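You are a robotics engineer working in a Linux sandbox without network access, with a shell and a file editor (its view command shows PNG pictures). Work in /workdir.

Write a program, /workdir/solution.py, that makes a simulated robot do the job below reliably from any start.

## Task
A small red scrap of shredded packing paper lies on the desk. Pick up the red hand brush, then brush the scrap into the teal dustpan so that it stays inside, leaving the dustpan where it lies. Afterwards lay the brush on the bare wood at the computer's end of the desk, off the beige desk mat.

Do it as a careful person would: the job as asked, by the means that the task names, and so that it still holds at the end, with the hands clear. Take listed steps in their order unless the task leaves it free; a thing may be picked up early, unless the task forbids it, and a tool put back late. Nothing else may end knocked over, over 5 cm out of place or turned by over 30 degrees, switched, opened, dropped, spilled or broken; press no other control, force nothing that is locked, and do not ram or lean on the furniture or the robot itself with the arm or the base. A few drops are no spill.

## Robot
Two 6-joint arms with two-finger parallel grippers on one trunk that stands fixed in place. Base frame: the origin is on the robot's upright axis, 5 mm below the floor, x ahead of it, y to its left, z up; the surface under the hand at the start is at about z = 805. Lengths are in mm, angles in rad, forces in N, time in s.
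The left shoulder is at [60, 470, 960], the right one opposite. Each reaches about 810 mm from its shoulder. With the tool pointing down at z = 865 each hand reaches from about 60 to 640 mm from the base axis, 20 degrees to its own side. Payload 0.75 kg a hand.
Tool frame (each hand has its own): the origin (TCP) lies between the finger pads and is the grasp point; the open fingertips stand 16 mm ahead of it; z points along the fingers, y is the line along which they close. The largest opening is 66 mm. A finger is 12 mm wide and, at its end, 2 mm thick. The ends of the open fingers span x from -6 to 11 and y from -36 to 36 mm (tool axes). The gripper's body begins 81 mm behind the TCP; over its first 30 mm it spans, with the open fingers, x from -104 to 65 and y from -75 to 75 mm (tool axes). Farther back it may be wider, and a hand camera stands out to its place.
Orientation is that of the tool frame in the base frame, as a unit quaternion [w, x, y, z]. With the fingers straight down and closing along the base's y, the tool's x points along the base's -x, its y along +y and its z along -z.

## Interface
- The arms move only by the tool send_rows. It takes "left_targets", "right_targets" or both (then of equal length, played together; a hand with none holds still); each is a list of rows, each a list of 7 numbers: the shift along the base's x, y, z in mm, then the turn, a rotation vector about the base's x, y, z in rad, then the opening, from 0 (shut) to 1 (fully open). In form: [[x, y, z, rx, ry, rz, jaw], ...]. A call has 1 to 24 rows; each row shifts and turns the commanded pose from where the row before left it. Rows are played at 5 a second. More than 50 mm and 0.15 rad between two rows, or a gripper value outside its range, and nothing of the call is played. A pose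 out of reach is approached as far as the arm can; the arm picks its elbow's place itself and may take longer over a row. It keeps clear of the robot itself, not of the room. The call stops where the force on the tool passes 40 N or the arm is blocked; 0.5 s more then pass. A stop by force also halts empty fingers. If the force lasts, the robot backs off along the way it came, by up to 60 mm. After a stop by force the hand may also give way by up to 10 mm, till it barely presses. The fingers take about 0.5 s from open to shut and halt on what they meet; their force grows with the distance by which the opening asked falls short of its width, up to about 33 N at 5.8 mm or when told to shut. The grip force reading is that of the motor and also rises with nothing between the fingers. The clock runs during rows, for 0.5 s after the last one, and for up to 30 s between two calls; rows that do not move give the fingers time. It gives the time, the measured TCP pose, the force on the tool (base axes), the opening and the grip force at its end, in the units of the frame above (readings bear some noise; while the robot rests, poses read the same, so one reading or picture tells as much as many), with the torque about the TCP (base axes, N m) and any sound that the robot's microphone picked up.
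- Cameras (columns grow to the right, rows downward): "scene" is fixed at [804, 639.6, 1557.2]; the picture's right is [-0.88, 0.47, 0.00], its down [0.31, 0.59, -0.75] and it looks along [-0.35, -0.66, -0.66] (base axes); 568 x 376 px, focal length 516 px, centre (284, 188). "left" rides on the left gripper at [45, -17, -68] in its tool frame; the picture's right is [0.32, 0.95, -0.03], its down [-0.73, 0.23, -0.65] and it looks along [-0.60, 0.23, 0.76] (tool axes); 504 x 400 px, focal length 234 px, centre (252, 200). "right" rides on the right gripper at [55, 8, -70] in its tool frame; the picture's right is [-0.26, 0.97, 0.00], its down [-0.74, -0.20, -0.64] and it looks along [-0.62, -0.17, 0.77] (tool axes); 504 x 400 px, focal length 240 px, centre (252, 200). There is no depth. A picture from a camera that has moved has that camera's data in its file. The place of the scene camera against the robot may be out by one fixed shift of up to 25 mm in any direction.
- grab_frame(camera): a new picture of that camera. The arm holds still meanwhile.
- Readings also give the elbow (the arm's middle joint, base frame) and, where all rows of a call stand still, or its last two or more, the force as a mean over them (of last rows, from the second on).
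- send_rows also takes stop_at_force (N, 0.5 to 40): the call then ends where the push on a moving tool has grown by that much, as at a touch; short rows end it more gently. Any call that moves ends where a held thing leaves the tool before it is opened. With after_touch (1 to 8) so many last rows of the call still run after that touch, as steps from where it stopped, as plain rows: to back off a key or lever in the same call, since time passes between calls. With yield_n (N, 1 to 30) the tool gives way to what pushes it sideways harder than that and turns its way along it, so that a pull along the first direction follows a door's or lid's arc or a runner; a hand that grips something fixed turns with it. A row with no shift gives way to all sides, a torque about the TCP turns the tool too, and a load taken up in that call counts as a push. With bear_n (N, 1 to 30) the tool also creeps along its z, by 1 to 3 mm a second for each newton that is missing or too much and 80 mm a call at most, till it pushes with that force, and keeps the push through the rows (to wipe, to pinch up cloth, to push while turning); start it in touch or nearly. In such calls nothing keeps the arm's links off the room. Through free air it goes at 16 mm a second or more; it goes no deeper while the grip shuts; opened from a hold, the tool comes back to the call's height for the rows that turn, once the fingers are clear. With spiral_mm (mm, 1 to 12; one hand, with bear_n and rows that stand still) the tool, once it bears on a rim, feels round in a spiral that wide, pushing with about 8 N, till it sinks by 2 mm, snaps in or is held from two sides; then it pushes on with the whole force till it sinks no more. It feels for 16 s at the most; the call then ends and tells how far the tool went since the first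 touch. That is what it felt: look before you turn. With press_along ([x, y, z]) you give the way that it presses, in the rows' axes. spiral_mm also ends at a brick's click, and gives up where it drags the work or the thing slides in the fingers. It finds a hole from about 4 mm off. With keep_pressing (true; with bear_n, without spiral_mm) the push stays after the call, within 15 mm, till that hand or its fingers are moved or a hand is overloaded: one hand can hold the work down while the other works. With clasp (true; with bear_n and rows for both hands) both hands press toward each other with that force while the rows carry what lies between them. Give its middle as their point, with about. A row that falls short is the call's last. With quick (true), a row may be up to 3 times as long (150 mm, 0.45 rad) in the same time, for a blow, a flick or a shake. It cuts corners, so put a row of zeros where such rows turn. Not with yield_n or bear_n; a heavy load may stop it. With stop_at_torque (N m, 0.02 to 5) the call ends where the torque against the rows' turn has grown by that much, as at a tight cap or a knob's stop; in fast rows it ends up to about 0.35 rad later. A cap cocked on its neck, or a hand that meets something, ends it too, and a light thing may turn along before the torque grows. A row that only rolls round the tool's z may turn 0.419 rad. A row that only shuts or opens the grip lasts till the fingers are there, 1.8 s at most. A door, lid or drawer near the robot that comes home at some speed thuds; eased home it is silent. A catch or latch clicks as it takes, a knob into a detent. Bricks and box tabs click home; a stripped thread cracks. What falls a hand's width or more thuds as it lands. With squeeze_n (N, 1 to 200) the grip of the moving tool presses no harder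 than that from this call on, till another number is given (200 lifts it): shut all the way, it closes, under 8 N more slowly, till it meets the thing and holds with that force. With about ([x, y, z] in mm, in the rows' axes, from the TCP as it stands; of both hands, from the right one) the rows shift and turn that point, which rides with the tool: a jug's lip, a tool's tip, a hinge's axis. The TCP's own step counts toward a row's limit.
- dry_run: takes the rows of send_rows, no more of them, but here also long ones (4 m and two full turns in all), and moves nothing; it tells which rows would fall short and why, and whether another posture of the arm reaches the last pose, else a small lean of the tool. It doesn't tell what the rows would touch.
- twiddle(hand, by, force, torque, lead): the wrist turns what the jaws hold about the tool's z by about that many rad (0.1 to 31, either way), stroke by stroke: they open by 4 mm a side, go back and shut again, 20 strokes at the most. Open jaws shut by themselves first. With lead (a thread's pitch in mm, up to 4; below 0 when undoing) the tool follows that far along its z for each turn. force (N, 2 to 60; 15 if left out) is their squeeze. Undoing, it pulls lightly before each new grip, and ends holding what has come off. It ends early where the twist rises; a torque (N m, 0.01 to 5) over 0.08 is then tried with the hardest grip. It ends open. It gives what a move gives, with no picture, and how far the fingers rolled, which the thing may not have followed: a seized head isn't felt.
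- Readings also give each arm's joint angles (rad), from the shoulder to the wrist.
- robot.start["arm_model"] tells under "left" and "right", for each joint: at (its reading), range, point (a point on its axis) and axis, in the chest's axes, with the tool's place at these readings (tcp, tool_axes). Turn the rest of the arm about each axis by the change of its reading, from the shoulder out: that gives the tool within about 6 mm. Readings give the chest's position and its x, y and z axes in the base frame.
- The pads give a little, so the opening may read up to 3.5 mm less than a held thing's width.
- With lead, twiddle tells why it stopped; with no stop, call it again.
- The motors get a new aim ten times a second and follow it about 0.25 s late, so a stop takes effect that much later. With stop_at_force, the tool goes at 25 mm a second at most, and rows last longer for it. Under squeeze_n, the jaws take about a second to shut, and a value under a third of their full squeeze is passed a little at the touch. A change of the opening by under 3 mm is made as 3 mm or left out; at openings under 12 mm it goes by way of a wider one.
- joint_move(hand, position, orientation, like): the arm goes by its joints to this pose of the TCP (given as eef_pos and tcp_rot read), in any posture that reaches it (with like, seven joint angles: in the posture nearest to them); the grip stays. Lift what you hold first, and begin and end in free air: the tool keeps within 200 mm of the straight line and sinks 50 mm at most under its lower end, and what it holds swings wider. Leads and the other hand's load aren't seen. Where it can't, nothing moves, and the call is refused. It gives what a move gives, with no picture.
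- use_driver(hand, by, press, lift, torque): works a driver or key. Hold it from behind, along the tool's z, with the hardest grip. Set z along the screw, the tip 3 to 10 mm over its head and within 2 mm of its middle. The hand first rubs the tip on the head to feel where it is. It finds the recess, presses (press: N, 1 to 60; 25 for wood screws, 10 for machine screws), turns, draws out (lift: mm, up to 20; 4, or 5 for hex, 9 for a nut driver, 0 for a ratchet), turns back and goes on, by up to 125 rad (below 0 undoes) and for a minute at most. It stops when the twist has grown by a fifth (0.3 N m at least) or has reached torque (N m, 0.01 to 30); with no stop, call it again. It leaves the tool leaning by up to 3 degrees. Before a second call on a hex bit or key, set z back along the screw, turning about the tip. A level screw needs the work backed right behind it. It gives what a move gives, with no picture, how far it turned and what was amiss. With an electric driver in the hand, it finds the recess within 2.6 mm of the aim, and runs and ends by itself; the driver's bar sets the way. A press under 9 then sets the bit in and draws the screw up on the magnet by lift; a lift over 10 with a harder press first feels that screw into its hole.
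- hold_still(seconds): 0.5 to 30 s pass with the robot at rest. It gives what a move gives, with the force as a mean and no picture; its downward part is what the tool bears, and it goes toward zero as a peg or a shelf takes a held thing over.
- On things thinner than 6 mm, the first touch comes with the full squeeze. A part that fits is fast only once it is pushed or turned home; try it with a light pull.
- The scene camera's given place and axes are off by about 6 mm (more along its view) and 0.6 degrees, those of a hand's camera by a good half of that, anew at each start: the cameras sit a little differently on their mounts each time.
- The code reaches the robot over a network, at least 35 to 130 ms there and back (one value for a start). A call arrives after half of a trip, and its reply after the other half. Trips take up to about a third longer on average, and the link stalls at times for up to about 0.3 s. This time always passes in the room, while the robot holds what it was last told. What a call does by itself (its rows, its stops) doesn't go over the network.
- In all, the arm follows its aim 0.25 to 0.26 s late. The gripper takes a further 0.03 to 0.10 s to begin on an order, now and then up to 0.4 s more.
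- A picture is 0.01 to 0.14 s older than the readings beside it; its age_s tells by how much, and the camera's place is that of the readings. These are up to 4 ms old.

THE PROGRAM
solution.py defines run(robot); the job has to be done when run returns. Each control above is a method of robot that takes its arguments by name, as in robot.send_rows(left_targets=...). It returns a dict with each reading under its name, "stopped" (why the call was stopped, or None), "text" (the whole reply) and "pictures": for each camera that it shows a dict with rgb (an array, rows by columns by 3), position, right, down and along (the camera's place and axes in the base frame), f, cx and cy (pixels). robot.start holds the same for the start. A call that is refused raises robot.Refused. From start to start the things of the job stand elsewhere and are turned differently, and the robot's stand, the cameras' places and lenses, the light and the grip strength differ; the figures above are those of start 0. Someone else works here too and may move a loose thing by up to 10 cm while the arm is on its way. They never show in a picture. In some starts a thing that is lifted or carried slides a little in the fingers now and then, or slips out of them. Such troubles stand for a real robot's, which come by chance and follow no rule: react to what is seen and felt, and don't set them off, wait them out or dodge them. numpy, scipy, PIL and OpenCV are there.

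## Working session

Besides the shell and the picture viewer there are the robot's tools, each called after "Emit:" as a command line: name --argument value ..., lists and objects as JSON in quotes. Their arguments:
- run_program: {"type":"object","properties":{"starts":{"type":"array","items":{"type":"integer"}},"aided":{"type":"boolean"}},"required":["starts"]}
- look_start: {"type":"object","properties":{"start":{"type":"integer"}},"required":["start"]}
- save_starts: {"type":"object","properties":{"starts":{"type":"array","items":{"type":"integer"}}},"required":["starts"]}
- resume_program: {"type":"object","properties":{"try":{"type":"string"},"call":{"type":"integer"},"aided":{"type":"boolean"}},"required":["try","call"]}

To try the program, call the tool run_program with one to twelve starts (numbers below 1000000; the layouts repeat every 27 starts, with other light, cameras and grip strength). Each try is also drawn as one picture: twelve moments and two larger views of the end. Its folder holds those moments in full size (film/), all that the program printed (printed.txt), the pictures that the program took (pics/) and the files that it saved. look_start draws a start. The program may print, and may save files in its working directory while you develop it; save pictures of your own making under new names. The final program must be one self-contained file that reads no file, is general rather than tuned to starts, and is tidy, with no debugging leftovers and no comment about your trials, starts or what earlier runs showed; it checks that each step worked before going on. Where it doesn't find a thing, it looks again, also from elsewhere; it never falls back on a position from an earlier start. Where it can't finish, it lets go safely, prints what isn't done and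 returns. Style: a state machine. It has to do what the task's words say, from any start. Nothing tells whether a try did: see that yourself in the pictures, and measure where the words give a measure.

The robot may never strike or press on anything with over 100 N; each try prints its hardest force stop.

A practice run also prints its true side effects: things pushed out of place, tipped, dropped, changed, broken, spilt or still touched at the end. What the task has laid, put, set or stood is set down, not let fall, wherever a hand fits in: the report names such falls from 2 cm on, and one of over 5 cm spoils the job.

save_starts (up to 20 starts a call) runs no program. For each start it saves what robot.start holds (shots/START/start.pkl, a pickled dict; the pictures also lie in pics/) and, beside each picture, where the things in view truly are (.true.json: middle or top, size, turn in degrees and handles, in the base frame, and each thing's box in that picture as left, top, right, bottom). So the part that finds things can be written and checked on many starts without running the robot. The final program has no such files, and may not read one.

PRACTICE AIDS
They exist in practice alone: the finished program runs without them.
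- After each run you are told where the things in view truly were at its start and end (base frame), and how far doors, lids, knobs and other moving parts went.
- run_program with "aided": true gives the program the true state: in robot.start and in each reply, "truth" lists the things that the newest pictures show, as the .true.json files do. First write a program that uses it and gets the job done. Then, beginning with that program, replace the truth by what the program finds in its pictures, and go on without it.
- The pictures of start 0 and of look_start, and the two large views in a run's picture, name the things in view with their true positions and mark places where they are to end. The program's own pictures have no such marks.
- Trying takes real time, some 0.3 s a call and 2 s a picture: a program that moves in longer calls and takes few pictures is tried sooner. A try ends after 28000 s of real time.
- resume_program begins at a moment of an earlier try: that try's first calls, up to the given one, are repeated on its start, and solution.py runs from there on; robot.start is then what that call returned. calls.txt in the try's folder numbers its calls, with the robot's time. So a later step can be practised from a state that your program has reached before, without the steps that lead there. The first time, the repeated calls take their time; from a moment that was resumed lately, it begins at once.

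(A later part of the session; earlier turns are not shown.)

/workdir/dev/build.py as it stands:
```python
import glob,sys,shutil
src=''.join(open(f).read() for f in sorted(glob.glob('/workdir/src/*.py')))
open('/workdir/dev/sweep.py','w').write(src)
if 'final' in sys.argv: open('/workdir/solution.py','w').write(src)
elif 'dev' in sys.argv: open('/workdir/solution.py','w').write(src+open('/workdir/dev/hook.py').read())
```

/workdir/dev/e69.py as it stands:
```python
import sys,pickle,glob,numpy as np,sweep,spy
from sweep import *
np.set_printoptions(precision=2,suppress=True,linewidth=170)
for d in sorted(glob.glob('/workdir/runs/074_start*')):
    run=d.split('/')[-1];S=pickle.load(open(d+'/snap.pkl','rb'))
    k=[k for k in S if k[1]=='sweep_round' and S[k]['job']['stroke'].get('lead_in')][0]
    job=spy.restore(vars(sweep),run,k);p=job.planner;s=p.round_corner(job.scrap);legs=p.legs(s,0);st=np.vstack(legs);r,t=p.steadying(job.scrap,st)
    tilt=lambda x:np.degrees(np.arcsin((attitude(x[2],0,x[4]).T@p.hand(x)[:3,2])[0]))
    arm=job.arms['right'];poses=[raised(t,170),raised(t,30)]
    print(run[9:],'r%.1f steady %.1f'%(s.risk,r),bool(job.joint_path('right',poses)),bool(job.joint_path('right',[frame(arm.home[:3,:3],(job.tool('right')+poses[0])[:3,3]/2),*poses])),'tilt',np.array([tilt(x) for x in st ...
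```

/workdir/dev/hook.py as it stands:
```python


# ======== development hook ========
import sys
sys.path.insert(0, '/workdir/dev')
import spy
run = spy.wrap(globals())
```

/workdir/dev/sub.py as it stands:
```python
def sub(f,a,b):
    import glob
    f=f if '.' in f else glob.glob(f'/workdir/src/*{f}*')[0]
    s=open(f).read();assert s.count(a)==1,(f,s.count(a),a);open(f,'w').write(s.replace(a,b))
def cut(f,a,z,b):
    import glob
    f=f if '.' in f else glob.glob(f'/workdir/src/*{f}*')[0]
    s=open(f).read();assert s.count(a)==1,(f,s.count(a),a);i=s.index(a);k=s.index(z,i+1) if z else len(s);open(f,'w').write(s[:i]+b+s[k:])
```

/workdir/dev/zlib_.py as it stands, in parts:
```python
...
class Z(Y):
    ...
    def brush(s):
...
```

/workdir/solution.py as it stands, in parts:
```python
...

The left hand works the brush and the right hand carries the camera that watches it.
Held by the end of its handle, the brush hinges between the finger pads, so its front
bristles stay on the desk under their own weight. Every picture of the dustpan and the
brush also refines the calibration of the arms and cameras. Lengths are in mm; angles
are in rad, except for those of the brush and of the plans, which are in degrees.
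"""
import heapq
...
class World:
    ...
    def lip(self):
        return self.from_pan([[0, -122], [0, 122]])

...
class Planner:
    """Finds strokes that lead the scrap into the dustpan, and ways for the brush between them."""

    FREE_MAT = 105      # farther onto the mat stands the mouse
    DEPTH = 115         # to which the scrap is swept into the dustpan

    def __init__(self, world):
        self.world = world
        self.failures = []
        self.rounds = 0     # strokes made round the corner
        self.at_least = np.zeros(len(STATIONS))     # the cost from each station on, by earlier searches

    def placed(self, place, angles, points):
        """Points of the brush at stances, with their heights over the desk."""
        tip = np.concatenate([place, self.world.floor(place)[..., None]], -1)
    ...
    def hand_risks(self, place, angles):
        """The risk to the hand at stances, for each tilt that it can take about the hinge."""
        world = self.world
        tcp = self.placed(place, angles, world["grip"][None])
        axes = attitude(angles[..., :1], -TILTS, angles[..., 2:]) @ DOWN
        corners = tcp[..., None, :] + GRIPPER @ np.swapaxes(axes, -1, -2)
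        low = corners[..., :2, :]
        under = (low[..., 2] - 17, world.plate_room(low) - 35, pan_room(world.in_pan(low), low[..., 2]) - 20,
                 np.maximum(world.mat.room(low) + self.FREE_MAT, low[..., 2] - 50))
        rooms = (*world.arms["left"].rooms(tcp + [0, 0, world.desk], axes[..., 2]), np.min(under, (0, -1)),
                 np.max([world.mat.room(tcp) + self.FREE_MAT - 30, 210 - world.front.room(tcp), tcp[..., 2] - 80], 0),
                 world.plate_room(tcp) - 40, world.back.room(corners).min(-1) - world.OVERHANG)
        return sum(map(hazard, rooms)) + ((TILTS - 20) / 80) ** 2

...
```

```bash
cd /workdir; sed -n 290,545p src/50_job.py
```

```text
        self.look_at("right", middle + [-130, 60], 45)
        self.look_at("right", middle + [90, 60], 20)
        self.look_at("left", apply(world.pose("brush"), [-60, 0, 0]), -85)
        others = [([-180, 30], 60), ([-100, 0], 20), ([130, 40], 35)]
        while not world.map_desk(self.views):
            if not others:
                raise Trouble("the borders of the bare wood are not in sight")
            offset, heading = others.pop()
            self.look_at("right", middle + offset, heading, 270)
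        self.recent = list(self.views)
        for view in self.recent:
            view.specks = world.specks(view)
        self.note(self.search_scrap())
        return self.pick_up

    def pick_up(self):
        """Lift the brush by its head and stand it clear of the dustpan, ready for the working grip."""
        self.grasp(self.HEAD)
        brush, tool = self.world.pose("brush"), self.tool("left")
        shift = -brush[:3, 0] * np.clip(self.world.mat.room(brush[:2, 3]) - 55, 0, 40)
        goal = advance(tool, np.r_[shift, 0, 0, 0])
        self.move("left", [raised(tool, 30), raised(goal, 30)], 15)
        self.lifted = self.holds(self.HEAD)
        if not self.lifted:
            raise Trouble("the brush has slipped")
        self.settle("left", goal, 8)
        self.world["brush"][:2] += shift[:2]
        self.release()
        return self.take_handle

    def take_handle(self):
        """Take the brush by the end of its handle and tip it onto its front bristles."""
        self.grasp(self.HANDLE)
        tcp = (np.linalg.inv(self.world.pose("brush")) @ self.world.tool("left", self.left.joints))[:3, 3]
        self.world.reset("grip", [tcp[0], 0, tcp[2]])
        self.world.held = True
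        self.drag([np.r_[self.stance()[:3], 10, 0]], 15)
        return self.find_scrap

    def find_scrap(self):
        """See where the scrap lies now. Swept round the corner, it may lie hidden behind the top of the ramp."""
        if not self.spot_scrap(self.suspects()):
            self.look("left")
        self.confirm("pan")
        self.confirm("brush")
        return self.decide if self.sighting() or self.stroke and self.stroke.lead_in else self.peek

    def peek(self):
        """Raise the handle and look under the brush."""
        steep = np.r_[self.stance()[:3], 28, 0]
        if self.planner.risk(steep[:2], steep[2:]) > 3:
            return self.uncover
        self.watch(self.scrap.place, [steep])
        self.drag([steep], 20)
        scrap = self.spot_scrap([steep[:2] - 25 * direction(steep[2])] * 2 + [self.world.from_pan([170, 0])])
        return self.decide if scrap else self.uncover

    def uncover(self):
        """Take the brush aside. Look along the last stroke, under the brush, and all round the dustpan."""
        aside = self.planner.aside(self.stance(), self.suspects(), self.tool("right")[:3, 3])
        self.travel(np.r_[aside[:3], 8, 0])
        self.swing_on_heel()
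        self.spot_scrap([*self.suspects(), aside[:2], aside[:2]])
        self.search_scrap()
        self.confirm("pan")
        return self.decide

    def decide(self):
        """Judge the last stroke and the grip."""
        self.note(self.sighting() or self.scrap)
        if self.stroke and length(self.scrap.place - self.stroke.target) > 25:
            self.planner.failures.append((self.scrap.place, self.stroke))
        self.stroke = None
        self.world.map_desk(self.views)
        self.strokes_left = max(self.strokes_left - 1, 0)
        if self.swept or not self.strokes_left:
            return self.lay_down
        if (np.abs(self.world["grip"] - self.HANDLE.place) > [16, 8, 10]).any():
            return self.regrip
        return self.approach

    def approach(self):
        """Plan the next stroke and bring the brush to its start."""
        self.stroke = stroke = self.planner.route(self.scrap)[1][0]
        if stroke.risk > 40:
            print("The scrap lies where the brush cannot safely get at it.")
            self.strokes_left = 0
            return self.lay_down
        self.planned_for = self.world.lip()
        first = [*stroke.lead_in, stroke.start][0]
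        self.travel(first, *self.planner.straightening(first))
        return self.aim

    def aim(self):
        """Look once more, and go on only if all still lies as planned."""
        scrap = self.spot_scrap([self.scrap.place])
        if scrap and not scrap.plain and length(scrap.place - self.scrap.place) > 7:
            self.glance(scrap.place)
            scrap = self.sighting()
        scrap = scrap if scrap and scrap.plain else self.scrap
        self.confirm("brush")
        shift = np.r_[scrap.place - self.scrap.place, 0, 0, 0]
        self.scrap = scrap
        if length(shift) > 10 or length(self.world.lip() - self.planned_for).max() > 8:
            self.stroke = None
            return self.find_scrap
        self.legs = self.planner.legs(self.stroke, shift)
        if self.stroke.lead_in:
            return self.sweep_round
        return self.push_in if pan_floor(self.world.in_pan(self.stroke.target)) else self.sweep

    def sweep_round(self):
        """Sweep the scrap round the corner of a dustpan that faces away and up its ramp, steadied if the right hand has room."""
        self.planner.rounds += 1
        stances = np.vstack(self.legs)
        risk, touch = self.planner.steadying(self.scrap, stances)
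        if risk < 6:
            self.steadied_drag(touch, self.legs, 30)
        else:
            self.watch(self.stroke.target, stances)
            self.drag(stances, 20)
        self.expect_scrap(self.stroke.end)
        return self.find_scrap

    def push_in(self):
        """Push the scrap up the ramp while the right hand steadies the dustpan, and on to its target if that hand has room."""
        for count in (len(self.legs), max(len(self.legs) - 1, 2)):
            stances = np.vstack(self.legs[:count])
            risk, touch = self.planner.steadying(self.scrap, stances)
            if risk < (4 if self.world.faces_away else 2):
                self.steadied_drag(touch, [stances], 30)
                self.expect_scrap(stances[-1])
                self.legs = self.legs[count:]
                if not self.legs:
                    return self.withdraw
                return self.find_scrap if self.left_behind() else self.sweep
        return self.ease_in

    def ease_in(self):
        """Where the right hand cannot steady the dustpan, push the scrap up the ramp only as long as that stays put."""
        start, *climb, rest = self.legs
        lip = self.world.lip()
        self.watch(self.stroke.target, np.vstack([start, *climb]))
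        self.drag(start)
        for leg in climb:
            self.drag(leg, 30)
            self.expect_scrap(leg[-1])
            self.world.loosen("pan", [4, 4, 1])
            self.look("right")
            if length(self.world.lip() - lip).max() > 7:
                self.stroke.end = leg[-1]
                return self.withdraw
        self.legs = [rest]
        return self.find_scrap if climb and self.left_behind() else self.sweep

    def sweep(self):
        """Push the scrap to its target."""
        self.watch(self.stroke.target, np.vstack([*self.legs, self.planner.withdrawal(self.stroke)]))
        self.expect_scrap(self.stroke.end)
        for leg in self.legs:
            self.drag(leg, 20 if self.world.floor(self.stroke.target) else 30)
        self.look("right")
        return self.withdraw

    def withdraw(self):
        """Take the brush back off the scrap, unless that is seen to have stayed behind."""
        if not self.left_behind():
            stances = self.planner.withdrawal(self.stroke)
            self.watch(self.scrap.place, stances)
            self.drag(stances, 20)
        return self.find_scrap

    def regrip(self):
        """Stand the brush, which has slid in the fingers, on open wood."""
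        aside = self.planner.aside(self.stance(), self.scrap.place[None], self.tool("right")[:3, 3])
        self.travel(np.r_[aside[:3], 3, 0])
        self.stand_brush(aside)
        return self.take_handle

    def lay_down(self):
        """Stand the brush on the bare wood, once a picture has shown the place to be still clear."""
        rest, lip = self.planner.resting_place(), self.world.lip()
        self.travel(np.r_[rest[:3], 3, 0])
        self.confirm("brush")
        self.confirm("pan")
        if length(self.world.lip() - lip).max() > 12:
            raise Trouble("the dustpan has moved")
        self.stand_brush(rest)
        return self.inspect

    def inspect(self):
        """With the hands clear, see that the brush is on the wood and the scrap in the dustpan."""
        seen = self.look("left")
        self.lift_to(205)
        standing = "brush" in seen | self.look("left")
        brush = apply(self.world.pose("brush"), SPINE) if standing else self.world.toppled_brush(self.recent[-1])
        self.laid = self.world.wood_room(brush).min() > (12 if standing else 0)
        self.note(self.spot_scrap([self.scrap.place] * 3) or self.search_scrap())
        if not (self.laid and (self.swept or not self.strokes_left)):
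            raise Trouble("the job does not hold yet")
        return None

    def recover(self):
        """After trouble, go on from what the fingers feel and the cameras show."""
        if self.world.held and self.holds(self.HANDLE):
            self.world.loosen("grip", [6, 1, 4])
            self.lift_to(120)
            return self.find_scrap
        self.let_go()
        if not self.scrap:
            return self.survey
        if "brush" not in self.look("left"):
            self.world.known.discard("brush")
            self.watch(self.world.pose("brush")[:2, 3])
            self.look("right")
            self.move("right", [self.arms["right"].home])
            self.locate("left", "brush")
        self.watch(self.scrap.place, [self.stance()])
        return self.take_handle if self.lifted else self.pick_up

    def let_go(self):
        """Lower whatever is still in the fingers to the desk, open them and lift the hand clear."""
        if self.left.jaw < 1:
            if self.left.width > 8 and self.world.held:
                self.move("left", [self.planner.hand(np.r_[self.stance()[:3], 0, 0])], 10)
            elif self.left.width > 8:
                self.move("left", [raised(self.tool("left"), self.world.desk + 60 - self.tool("left")[2, 3])], 10)
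            self.release()
        self.lift_to(190)

    def after_trouble(self):
        """The state that follows a failed one: recover while there is patience, then wind up."""
        self.troubles_left -= 1
        if self.troubles_left > 0:
            return self.recover
        if self.troubles_left == 0 and self.world.held and self.holds(self.HANDLE):
            return self.lay_down
        return self.let_go if self.troubles_left > -3 else None


def run(robot):
    job = Job(robot)
    state = job.survey
    while state:
        try:
            state = state()
        except (Trouble, robot.Refused) as trouble:
            print(f"Trouble in {state.__name__}: {trouble}")
            state = job.after_trouble()
    if not job.swept:
        print("Not done: the scrap is not in the dustpan.")
    if not job.laid:
        print("Not done: the brush has not been seen to lie on the bare wood.")
```

```bash
cd /workdir; diff dev/src_075/40_plan.py src/40_plan.py; diff dev/src_074/40_plan.py dev/src_075/40_plan.py; diff dev/src_075/50_job.py src/50_job.py; cat dev/spy.py; cat dev/e63.py
```

```text
101a102
>         self.rounds = 0     # strokes made round the corner
253a255,257
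>         def pitch_at(across):
>             return np.interp(across, [-121, -74], [4, 10])
> 
255c259
<             return self.hand_risks(*np.split(stance(-26, across, angle, 4, lean), [2])).min()
---
>             return self.hand_risks(*np.split(stance(-26, across, angle, pitch_at(across), lean), [2])).min()
264c268
<         first, last = min(rear[1] - 26, -160), np.interp(rear[1], [-125, -90, 100], [-43, -52, 138])
---
>         first, last = min(rear[1] - 26, -160), np.interp(rear[1], [-125, -90, 100], [-45, -56, 134])
270d273
<         pitch = 4.5 + 1.5 * (sum(bool(failure.lead_in) for _, failure in self.failures) % 3)
272c275
<                       np.interp(across, [-107, -74], [3.5, pitch]), np.interp(across, [-89, -57], [22, lean]))
---
>                       pitch_at(across), np.interp(across, [-89, -57], [22, lean]))
275,276c278,280
<         start = stance(-26, last, max(angle_at(last), least), pitch, lean)
<         end = stance(38, last + 26, max(least, 26), pitch + 5.5, 20)
---
>         start = stance(-26, last, max(angle_at(last), least), 10, lean)
>         over = stance(19, last + 12, least - 6, (7, 10, 5)[self.rounds % 3], lean)
>         end = stance(38, last + 26, max(least, 26), 11, 20)
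284c288
<         stroke.legs = [*np.array(way)[:, None], [*np.linspace(start, stance(19, last + 12, least - 6, pitch + 2, lean), 4), end],
---
>         stroke.legs = [*np.array(way)[:, None], [*np.linspace(start, over, 4), end],
86,87c86,87
<     lead_in = ()    # the stances that bring the scrap along the lip to the start
<     lead_out = ()   # and those that then raise the brush off the wall
---
>     lead_in = ()    # of a stroke round the corner: the stance in which it begins
>     legs = ()       # and all the stances that follow
245,246c245,247
<         The side of the bristles pushes the scrap past the corner. The tip runs on along the lip
<         while the brush turns about the low end of the wall, and then sweeps to the top of the ramp.
---
>         The side of the bristles pushes the scrap past the corner. The tip runs on along the lip while the
>         brush turns about the low end of the wall. It then swings over the lip about the outstretched hand,
>         which lays the brush as nearly along the lip as can be, and sweeps on to the top of the ramp.
263c264
<         first, last = min(rear[1] - 26, -160), max(rear[1] + 38, -41)
---
>         first, last = min(rear[1] - 26, -160), np.interp(rear[1], [-125, -90, 100], [-43, -52, 138])
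269c270
<         pitch = 4.5 + 2 * (sum(bool(failure.lead_in) for _, failure in self.failures) % 3)
---
>         pitch = 4.5 + 1.5 * (sum(bool(failure.lead_in) for _, failure in self.failures) % 3)
274c275,276
<         start, end = stance(-25, last, least, pitch, lean), stance(38, last + 26, max(least, 26), pitch + 5.5, 20)
---
>         start = stance(-26, last, max(angle_at(last), least), pitch, lean)
>         end = stance(38, last + 26, max(least, 26), pitch + 5.5, 20)
281,282c283,285
<         stroke.lead_in = [way[0] - np.r_[cramped * direction(way[0][2]), 0, 0, 0], *way]
<         stroke.lead_out = [stance(30, last + 23, max(least + 4, 28), 20, 8), stance(23, last + 20, 50, 30, 0)]
---
>         stroke.lead_in = [way[0] - np.r_[cramped * direction(way[0][2]), 0, 0, 0]]
>         stroke.legs = [*np.array(way)[:, None], [*np.linspace(start, stance(19, last + 12, least - 6, pitch + 2, lean), 4), end],
>                        [stance(30, last + 23, max(least + 4, 28), 20, 8), stance(23, last + 20, 50, 30, 0)]]
330c333
<             return [*np.array(stroke.lead_in)[1:, None], course_of(stroke.start, stroke.end, 5), stroke.lead_out]
---
>             return stroke.legs
402a403
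>         self.planner.rounds += 1
"wraps the program for development: logs replies, prints comparisons with the truth"
import pickle,time,traceback,os,signal
import numpy as np
def plain(o):
    if type(o).__name__ in('Edge','Scrap','Stroke'): return {'__c':type(o).__name__,**{k:plain(v) for k,v in vars(o).items()}}
    if isinstance(o,(list,tuple)): return type(o)(plain(k) for k in o)
    if isinstance(o,(np.ndarray,set)): return o.copy()
    return o
def unplain(G,o):
    if isinstance(o,dict) and '__c' in o:
        r=object.__new__(G[o['__c']]);r.__dict__.update({k:unplain(G,v) for k,v in o.items() if k!='__c'});return r
    if isinstance(o,(list,tuple)): return type(o)(unplain(G,k) for k in o)
    return o
def parts(job): return dict(job=job,world=job.world,planner=job.planner,**job.arms)
def snap(job): return {n:{k:plain(v) for k,v in vars(o).items() if k not in('robot','arms','left','world','planner','views','recent','index')} for n,o in parts(job).items()}
def restore(G,run,key,robot=None):
    "the Job of an earlier run at the start of a state (call number, state name)"
    L=pickle.load(open(f'/workdir/runs/{run}/log.pkl','rb'));S=pickle.load(open(f'/workdir/runs/{run}/snap.pkl','rb'))[key]
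    class F: start=L[0]
    job=G['Job'](F)
    for n,o in parts(job).items(): o.__dict__.update({k:unplain(G,v) for k,v in S[n].items()})
    w=job.world;k=w.index['grip'].stop
    if len(w.state)>w.index['rise'].stop: w.state=np.delete(w.state,[k,k+1]);w.covariance=np.delete(np.delete(w.covariance,[k,k+1],0),[k,k+1],1)
    job.robot=robot
    for a in job.arms.values(): a.robot=robot
    return job
def wrap(G):
    real=G['run'];Job=G['Job'];World=G['World'];Planner=G['Planner']
    L=[];T={};out=[];J={};SN={}
    i=lambda v:' '.join('%d'%round(float(k)) for k in np.ravel(v))
    def say(*a): out.append(' '.join(map(str,a)))
    def note(o):
        tr=o.get('truth') or []
        if isinstance(tr,dict): tr=tr['things']
        for t in tr: T[t['name']+('_top' if 'top' in t else '')]=t
        if 't' in o: J['t']=o['t']
    class R:
        def __init__(s,r): s.r=r;s.start=r.start;s.Refused=r.Refused;L.append(dict(r.start));note(r.start)
        def __getattr__(s,n):
            f=getattr(s.r,n)
            def g(**k):
                signal.alarm(0)
                if time.time()-J['t0']>1050 or len(L)>330: raise SystemError('watchdog: too long')
                o=f(**k);signal.alarm(240);d={a:b for a,b in o.items() if a!='pictures'};d['call']=(n,k)
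                if n=='grab_frame': d['cam']=k['camera'];d['pic']=dict(o['pictures'][k['camera']])
                L.append(d);note(o)
                if o.get('stopped'): say('   STOP',len(L)-1,o['stopped'][:150])
                return o
            return g
    def tpan():
        P=T['dustpan'];return np.r_[P['centre'][:2]+171.5*G['direction'](P['yaw']),P['yaw']+180]
    def rel(p):
        x,y,h=tpan();return (np.array(p[:2])-[x,y])@G['direction']([h,h+90]).T
    def status(job):
        w=job.world;s=''
        if 'dustpan' in T and 'paper shred' in T:
            J.setdefault('p0',np.r_[T['dustpan']['centre'][:2],T['dustpan']['yaw']]);S=T['paper shred']
            s+=' TRUE S[%s a%d t%d] dpan[%s]'%(i(rel(S['centre'])),(S['yaw']-tpan()[2])%180,S['tilt'],i(G['wrap'](np.r_[T['dustpan']['centre'][:2],T['dustpan']['yaw']]-J['p0'])))
            if 'hand brush' in T and 'brush' in w.known and 'pan' in w.known:
                B=T['hand brush'];P=w.pose('brush');c=G['apply'](P,[-138,0,39])
                s+=' berr[%s z%d y%.1f]'%(i(w.in_pan(c)-rel(B['centre'])),round(c[2]-w.desk-B['centre'][2]+T['standing desk right end_top']['top'][2]),G['wrap'](G['bearing'](P[:,0])-w['pan'][2]-B['yaw']+tpan()[2]))
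            if 'keycap box' in T and w.box and w.box_room(w.from_pan([0,-100]))<90: b=T['keycap box'];s+=' gap %d/%d'%(w.box_room(w.from_pan([0,-100])),(tpan()[:2]-100*G['direction'](tpan()[2]+90)-b['centre'][:2])@G['direction'](b['yaw']-90)-b['size'][1]/2)
        return s
    def state(n):
        f=getattr(Job,n)
        def g(job):
            J['job']=job;SN[len(L)-1,n]=snap(job);say('%s @%d t%d'%(n.upper(),len(L)-1,J.get('t',0)))
            try: r=f(job)
            except G['Trouble'] as e: say('   TROUBLE',e,status(job));raise
            w=job.world
            if n in('find_scrap','peek','uncover','survey','inspect','recover'): say('   ->',('S[%s]'%i(w.in_pan(job.sighting().place)) if w.mat and job.sighting() else 'S?'),status(job),('grip['+i(w['grip'])+'] w%.1f'%job.left.width if w.held else ''))
            if os.path.exists('/workdir/dev/EARLY') and n=='find_scrap':
                c=sum(l.startswith('SWEEP_ROUND') for l in out)
                if c and (c>=2 or 20<rel(T['paper shred']['centre'])[0]<200 or job.sighting() and w.in_pan(job.sighting().place)[0]>20): return None
            return r
        g.__name__=n;setattr(Job,n,g)
    names=list(Job.__dict__);
    for n in names[names.index('survey'):]:
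        if callable(Job.__dict__[n]) and n not in('after_trouble','decide'): state(n)
    m=World.measure;srch=World.search;ln=World.learn
    def learn(w,v,*a):
        pre={t:m(w,t,v)[0] for t in sorted(w.known)};J['s']=[];r=ln(w,v,*a)
        say('    pic',len(L)-1,v.hand[0],''.join(sorted(x[0].replace('b',x[-1].replace('h','b')) for x in v.things)),*['%s(%d %.2f %.1f)'%(t[:2],f.hits,f.agreement,f.surprise) for t,f in pre.items()],*J['s'],*(['sc[%s L%d c%.2f d%d]'%(i(w.in_pan(c.place)),2*G['length'](c.half),c.contrast,G['length'](w.camera(v)[:3,3]-np.r_[c.place,w.desk])) for c in v.specks] if w.mat else []))
        return r
    def search(w,t,v):
        r=srch(w,t,v)
        if r[0]: J['s'].append('found-%s(%d %.2f %.1f)'%(t[:2],r[0].hits,r[0].agreement,r[0].surprise))
        return r
    rg=World.regain_grip
    def regain(w,v):
        r=rg(w,v)
        if r[0]: J['s'].append('slid(%d %.2f %.1f)'%(r[0].hits,r[0].agreement,r[0].surprise))
        return r
    World.learn=learn;World.search=search;World.regain_grip=regain
    dr=Job.drag
    def drag(job,stances,speed=35):
        dr(job,stances,speed);w=job.world;P=w.held_brush(job.left.joints);g=stances[-1];h,l,p=G['Rotation'].from_matrix(P[:3,:3]).as_euler('ZXY',degrees=True)
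        say('    drag',len(L)-1,'to',i([*w.in_pan(g),*g[2:]]),'err',i([*G['direction']([g[2],g[2]+90])@(P[:2,3]-g[:2]),h-g[2],p-g[3],l-g[4]]))
    Job.drag=drag
    rt=Planner.route
    def route(p,s):
        t=time.time();c,ch=rt(p,s);ST=G['STYLES']
        say('    plan %.1f %.1fs'%(c,time.time()-t),*['| %sphi%d/%d h%d p%d-%d r%.0f ->[%s]'%('CORNER '*bool(k.lead_in),k.slant,round(k.slant+k.start[2]-k.end[2]),k.start[2],k.start[3],k.end[3],k.risk,i(p.world.in_pan(k.target))) for k in ch[:1]],'+%d'%(len(ch)-1))
        return c,ch
    Planner.route=route
    def run(robot):
        def bark(*a): raise SystemError('watchdog: stuck')
        J['t0']=time.time();signal.signal(signal.SIGALRM,bark);signal.alarm(240)
        try: real(R(robot))
        except BaseException: say(traceback.format_exc()[-700:])
        finally:
            signal.alarm(0);pickle.dump(L,open('log.pkl','wb'));pickle.dump(SN,open('snap.pkl','wb'));open('spy.txt','w').write('\n'.join(out)+'\n')
            print('strokes',sum(l.startswith('SWEEP') for l in out),'troubles',sum('TROUBLE' in l for l in out),'t',J.get('t'),'wall',int(time.time()-J['t0']),'cpu',int(time.process_time()));print(out[-1][:110])
    return run
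"corner strokes: per call true scrap, brush, pan; commanded stance"
import sys,pickle,glob,numpy as np,sweep,spy
from sweep import *
def go(run,only=None):
    L=pickle.load(open(f'/workdir/runs/{run}/log.pkl','rb'));S=pickle.load(open(f'/workdir/runs/{run}/snap.pkl','rb'));ks=list(S);desk=None;c=0
    for o in L:
        tr=o.get('truth') or []
        if isinstance(tr,dict): tr=tr['things']
        for t in tr:
            if t['name']=='standing desk right end' and 'top' in t: desk=t['top'][2]
    for i,k in enumerate(ks):
        if k[1] not in('push_in','sweep_round') or not S[k]['job']['stroke'].get('lead_in'): continue
        c+=1
        if only and c!=only: continue
        job=spy.restore(vars(sweep),run,k);w=job.world;p0=None
        print(run,int(run[9:])%27,'grip',w['grip'].round(),'deskerr %.0f'%(w.desk-(desk or 0)))
        for n in range(k[0]+1,(ks[i+1][0] if i+1<len(ks) else len(L)-1)+1):
            o=L[n];tr=o.get('truth') or []
            if isinstance(tr,dict): tr=tr['things']
            T={t['name']+('_top' if 'top' in t else ''):t for t in tr}
            if not all(x in T for x in('hand brush','dustpan','paper shred')): continue
            P=T['dustpan'];p0=P['centre'] if p0 is None else p0
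            if 'left_targets' not in o['call'][1]: rz=o['right_contact_force'];continue
            job.left.read(o);z=w.tool('left',job.left.joints)[2,3]-w.desk;B=T['hand brush'];zc=B['centre'][2]-desk
            pc=np.array(P['centre'][:2])+171.5*direction(P['yaw']);h=P['yaw']+180;s=T['paper shred'];rel=lambda p:((np.array(p[:2])-pc)@direction([h,h+90]).T).round()
            print('  %d r%d S%d,%d a%d | B%d,%d th%d tl%d c%d h%d | P%d,%d F%s'%(n,len(o['call'][1]['left_targets']),*rel(s['centre']),(s['yaw']-h)%180,*rel(np.array(B['centre'][:2])+138*direction(B['yaw'])),wrap(B['yaw']-h-90),B['tilt'],zc,z,*((np.array(P['centre'])-p0)[:2]@direction([h,h+90]).T),' '.join('%d'%f for f in o['left_contact_force'])))
for r in sys.argv[1:]:
    r,*n=r.split(':');go(r.replace('.','_start'),int(n[0]) if n else None)
```

```bash
cd /workdir/dev; cat > ed.py <<'EOF'
from sub import *
sub('plan','''    DEPTH = 115         # to which the scrap is swept into the dustpan
''','''    DEPTH = 115         # to which the scrap is swept into the dustpan
    CROSSINGS = [(4.5, 6.5), (10, 10), (7, 12), (10, 5), (4, 4.5), (12, 12)]    # pitches before and beyond the lip, taken in turn
''')
sub('plan','''            return np.interp(across, [-121, -74], [4, 10])
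''','''            return np.interp(across, [-107, -74], [3.5, before])
''')
sub('plan','''        world = self.world

        def stance(depth, across, angle, pitch, lean):''','''        world = self.world
        before, beyond = self.CROSSINGS[self.rounds % len(self.CROSSINGS)]

        def stance(depth, across, angle, pitch, lean):''')
sub('plan','np.interp(rear[1], [-125, -90, 100], [-45, -56, 134])','np.interp(rear[1], [-125, -90, 100], [-40, -49, 141]) - 0.7 * before')
sub('plan','least), 10, lean)','least), before, lean)')
sub('plan','(7, 10, 5)[self.rounds % 3], lean)','beyond, lean)')
sub('plan','max(least, 26), 11, 20)','max(least, 26), max(beyond + 1, 10), 20)')
sub('head','''The left hand works the brush and the right hand carries the camera that watches it.
Held by the end of its handle, the brush hinges between the finger pads, so its front
bristles stay on the desk under their own weight. Every picture of the dustpan and the
brush also refines the calibration of the arms and cameras. Lengths are in mm; angles
are in rad, except for those of the brush and of the plans, which are in degrees.
''','''The left hand works the brush. The right hand carries the camera that watches it, and
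steadies the dustpan with its fingertips while the bristles climb the lip.
Held by the end of its handle, the brush hinges between the finger pads, so its front
bristles stay on the desk under their own weight. Every picture of the dustpan and the
brush also refines the calibration of the arms and cameras. Lengths are in mm; angles
are in rad, except for those of the brush and of the plans, which are in degrees.
''')
EOF
python ed.py; python e69.py 2>&1 | tail -12; cd ..; python dev/build.py final; tail -5 solution.py; python -c "import solution"
```

```text
704 r2.0 steady 0.7 True True tilt [50 51 42 25 19 19 22 24 24 22 20 17 33 40] hand [0 0 0 0 0 0 0 0 0 0 0 0 0 0] [1 3 7 5 3 3 4 1 1 1 6 5 7]
705 r1.8 steady 1.9 True True tilt [50 60 60 40 30 40 41 61 58 53 52 36 61 60] hand [0 0 0 0 0 0 0 0 0 0 0 0 0 1] [ 2  2  8  6  5  4 10  2  2  1 11 10 14]
715 r2.0 steady 0.1 True True tilt [60 70 61 40 35 40 41 62 61 55 52 38 61 60] hand [0 0 0 0 0 0 0 0 0 0 0 0 0 1] [ 3  3  8  6  5  4 11  1  2  1 11  9 14]
718 r1.8 steady 0.1 True True tilt [43 60 70 42 31 30 30 31 30 30 30 30 40 60] hand [0 0 1 0 0 0 0 0 0 0 0 0 0 1] [ 4  3  7  6  3  3  4  1  1  1  6  4 11]
721 r1.0 steady 0.1 False True tilt [53 58 51 33 25 24 23 24 23 22 20 24 33 49] hand [0 0 0 0 0 0 0 0 0 0 0 0 0 0] [2 2 5 5 3 3 3 1 1 1 5 4 8]
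725 r3.6 steady 0.1 True True tilt [49 54 42 30 40 43 60 60 52 50 44 43 70 60] hand [0 0 0 0 0 0 1 1 0 0 0 0 1 1] [ 2  5  8  8  5  9  1  3  1  2  5  8 10]
726 r1.2 steady 1.6 True True tilt [28 35 27 20 15 16 17 23 21 21 20 15 27 33] hand [0 0 0 0 0 0 0 0 0 0 0 0 0 0] [2 3 5 4 3 3 4 1 1 1 7 5 7]
727 r2.6 steady 1.2 True True tilt [51 60 60 33 30 30 30 40 35 33 33 30 41 50] hand [0 0 0 0 0 0 0 0 0 0 0 0 0 0] [2 2 8 5 4 4 6 2 1 1 8 5 9]
            state = job.after_trouble()
    if not job.swept:
        print("Not done: the scrap is not in the dustpan.")
    if not job.laid:
        print("Not done: the brush has not been seen to lie on the bare wood.")
```

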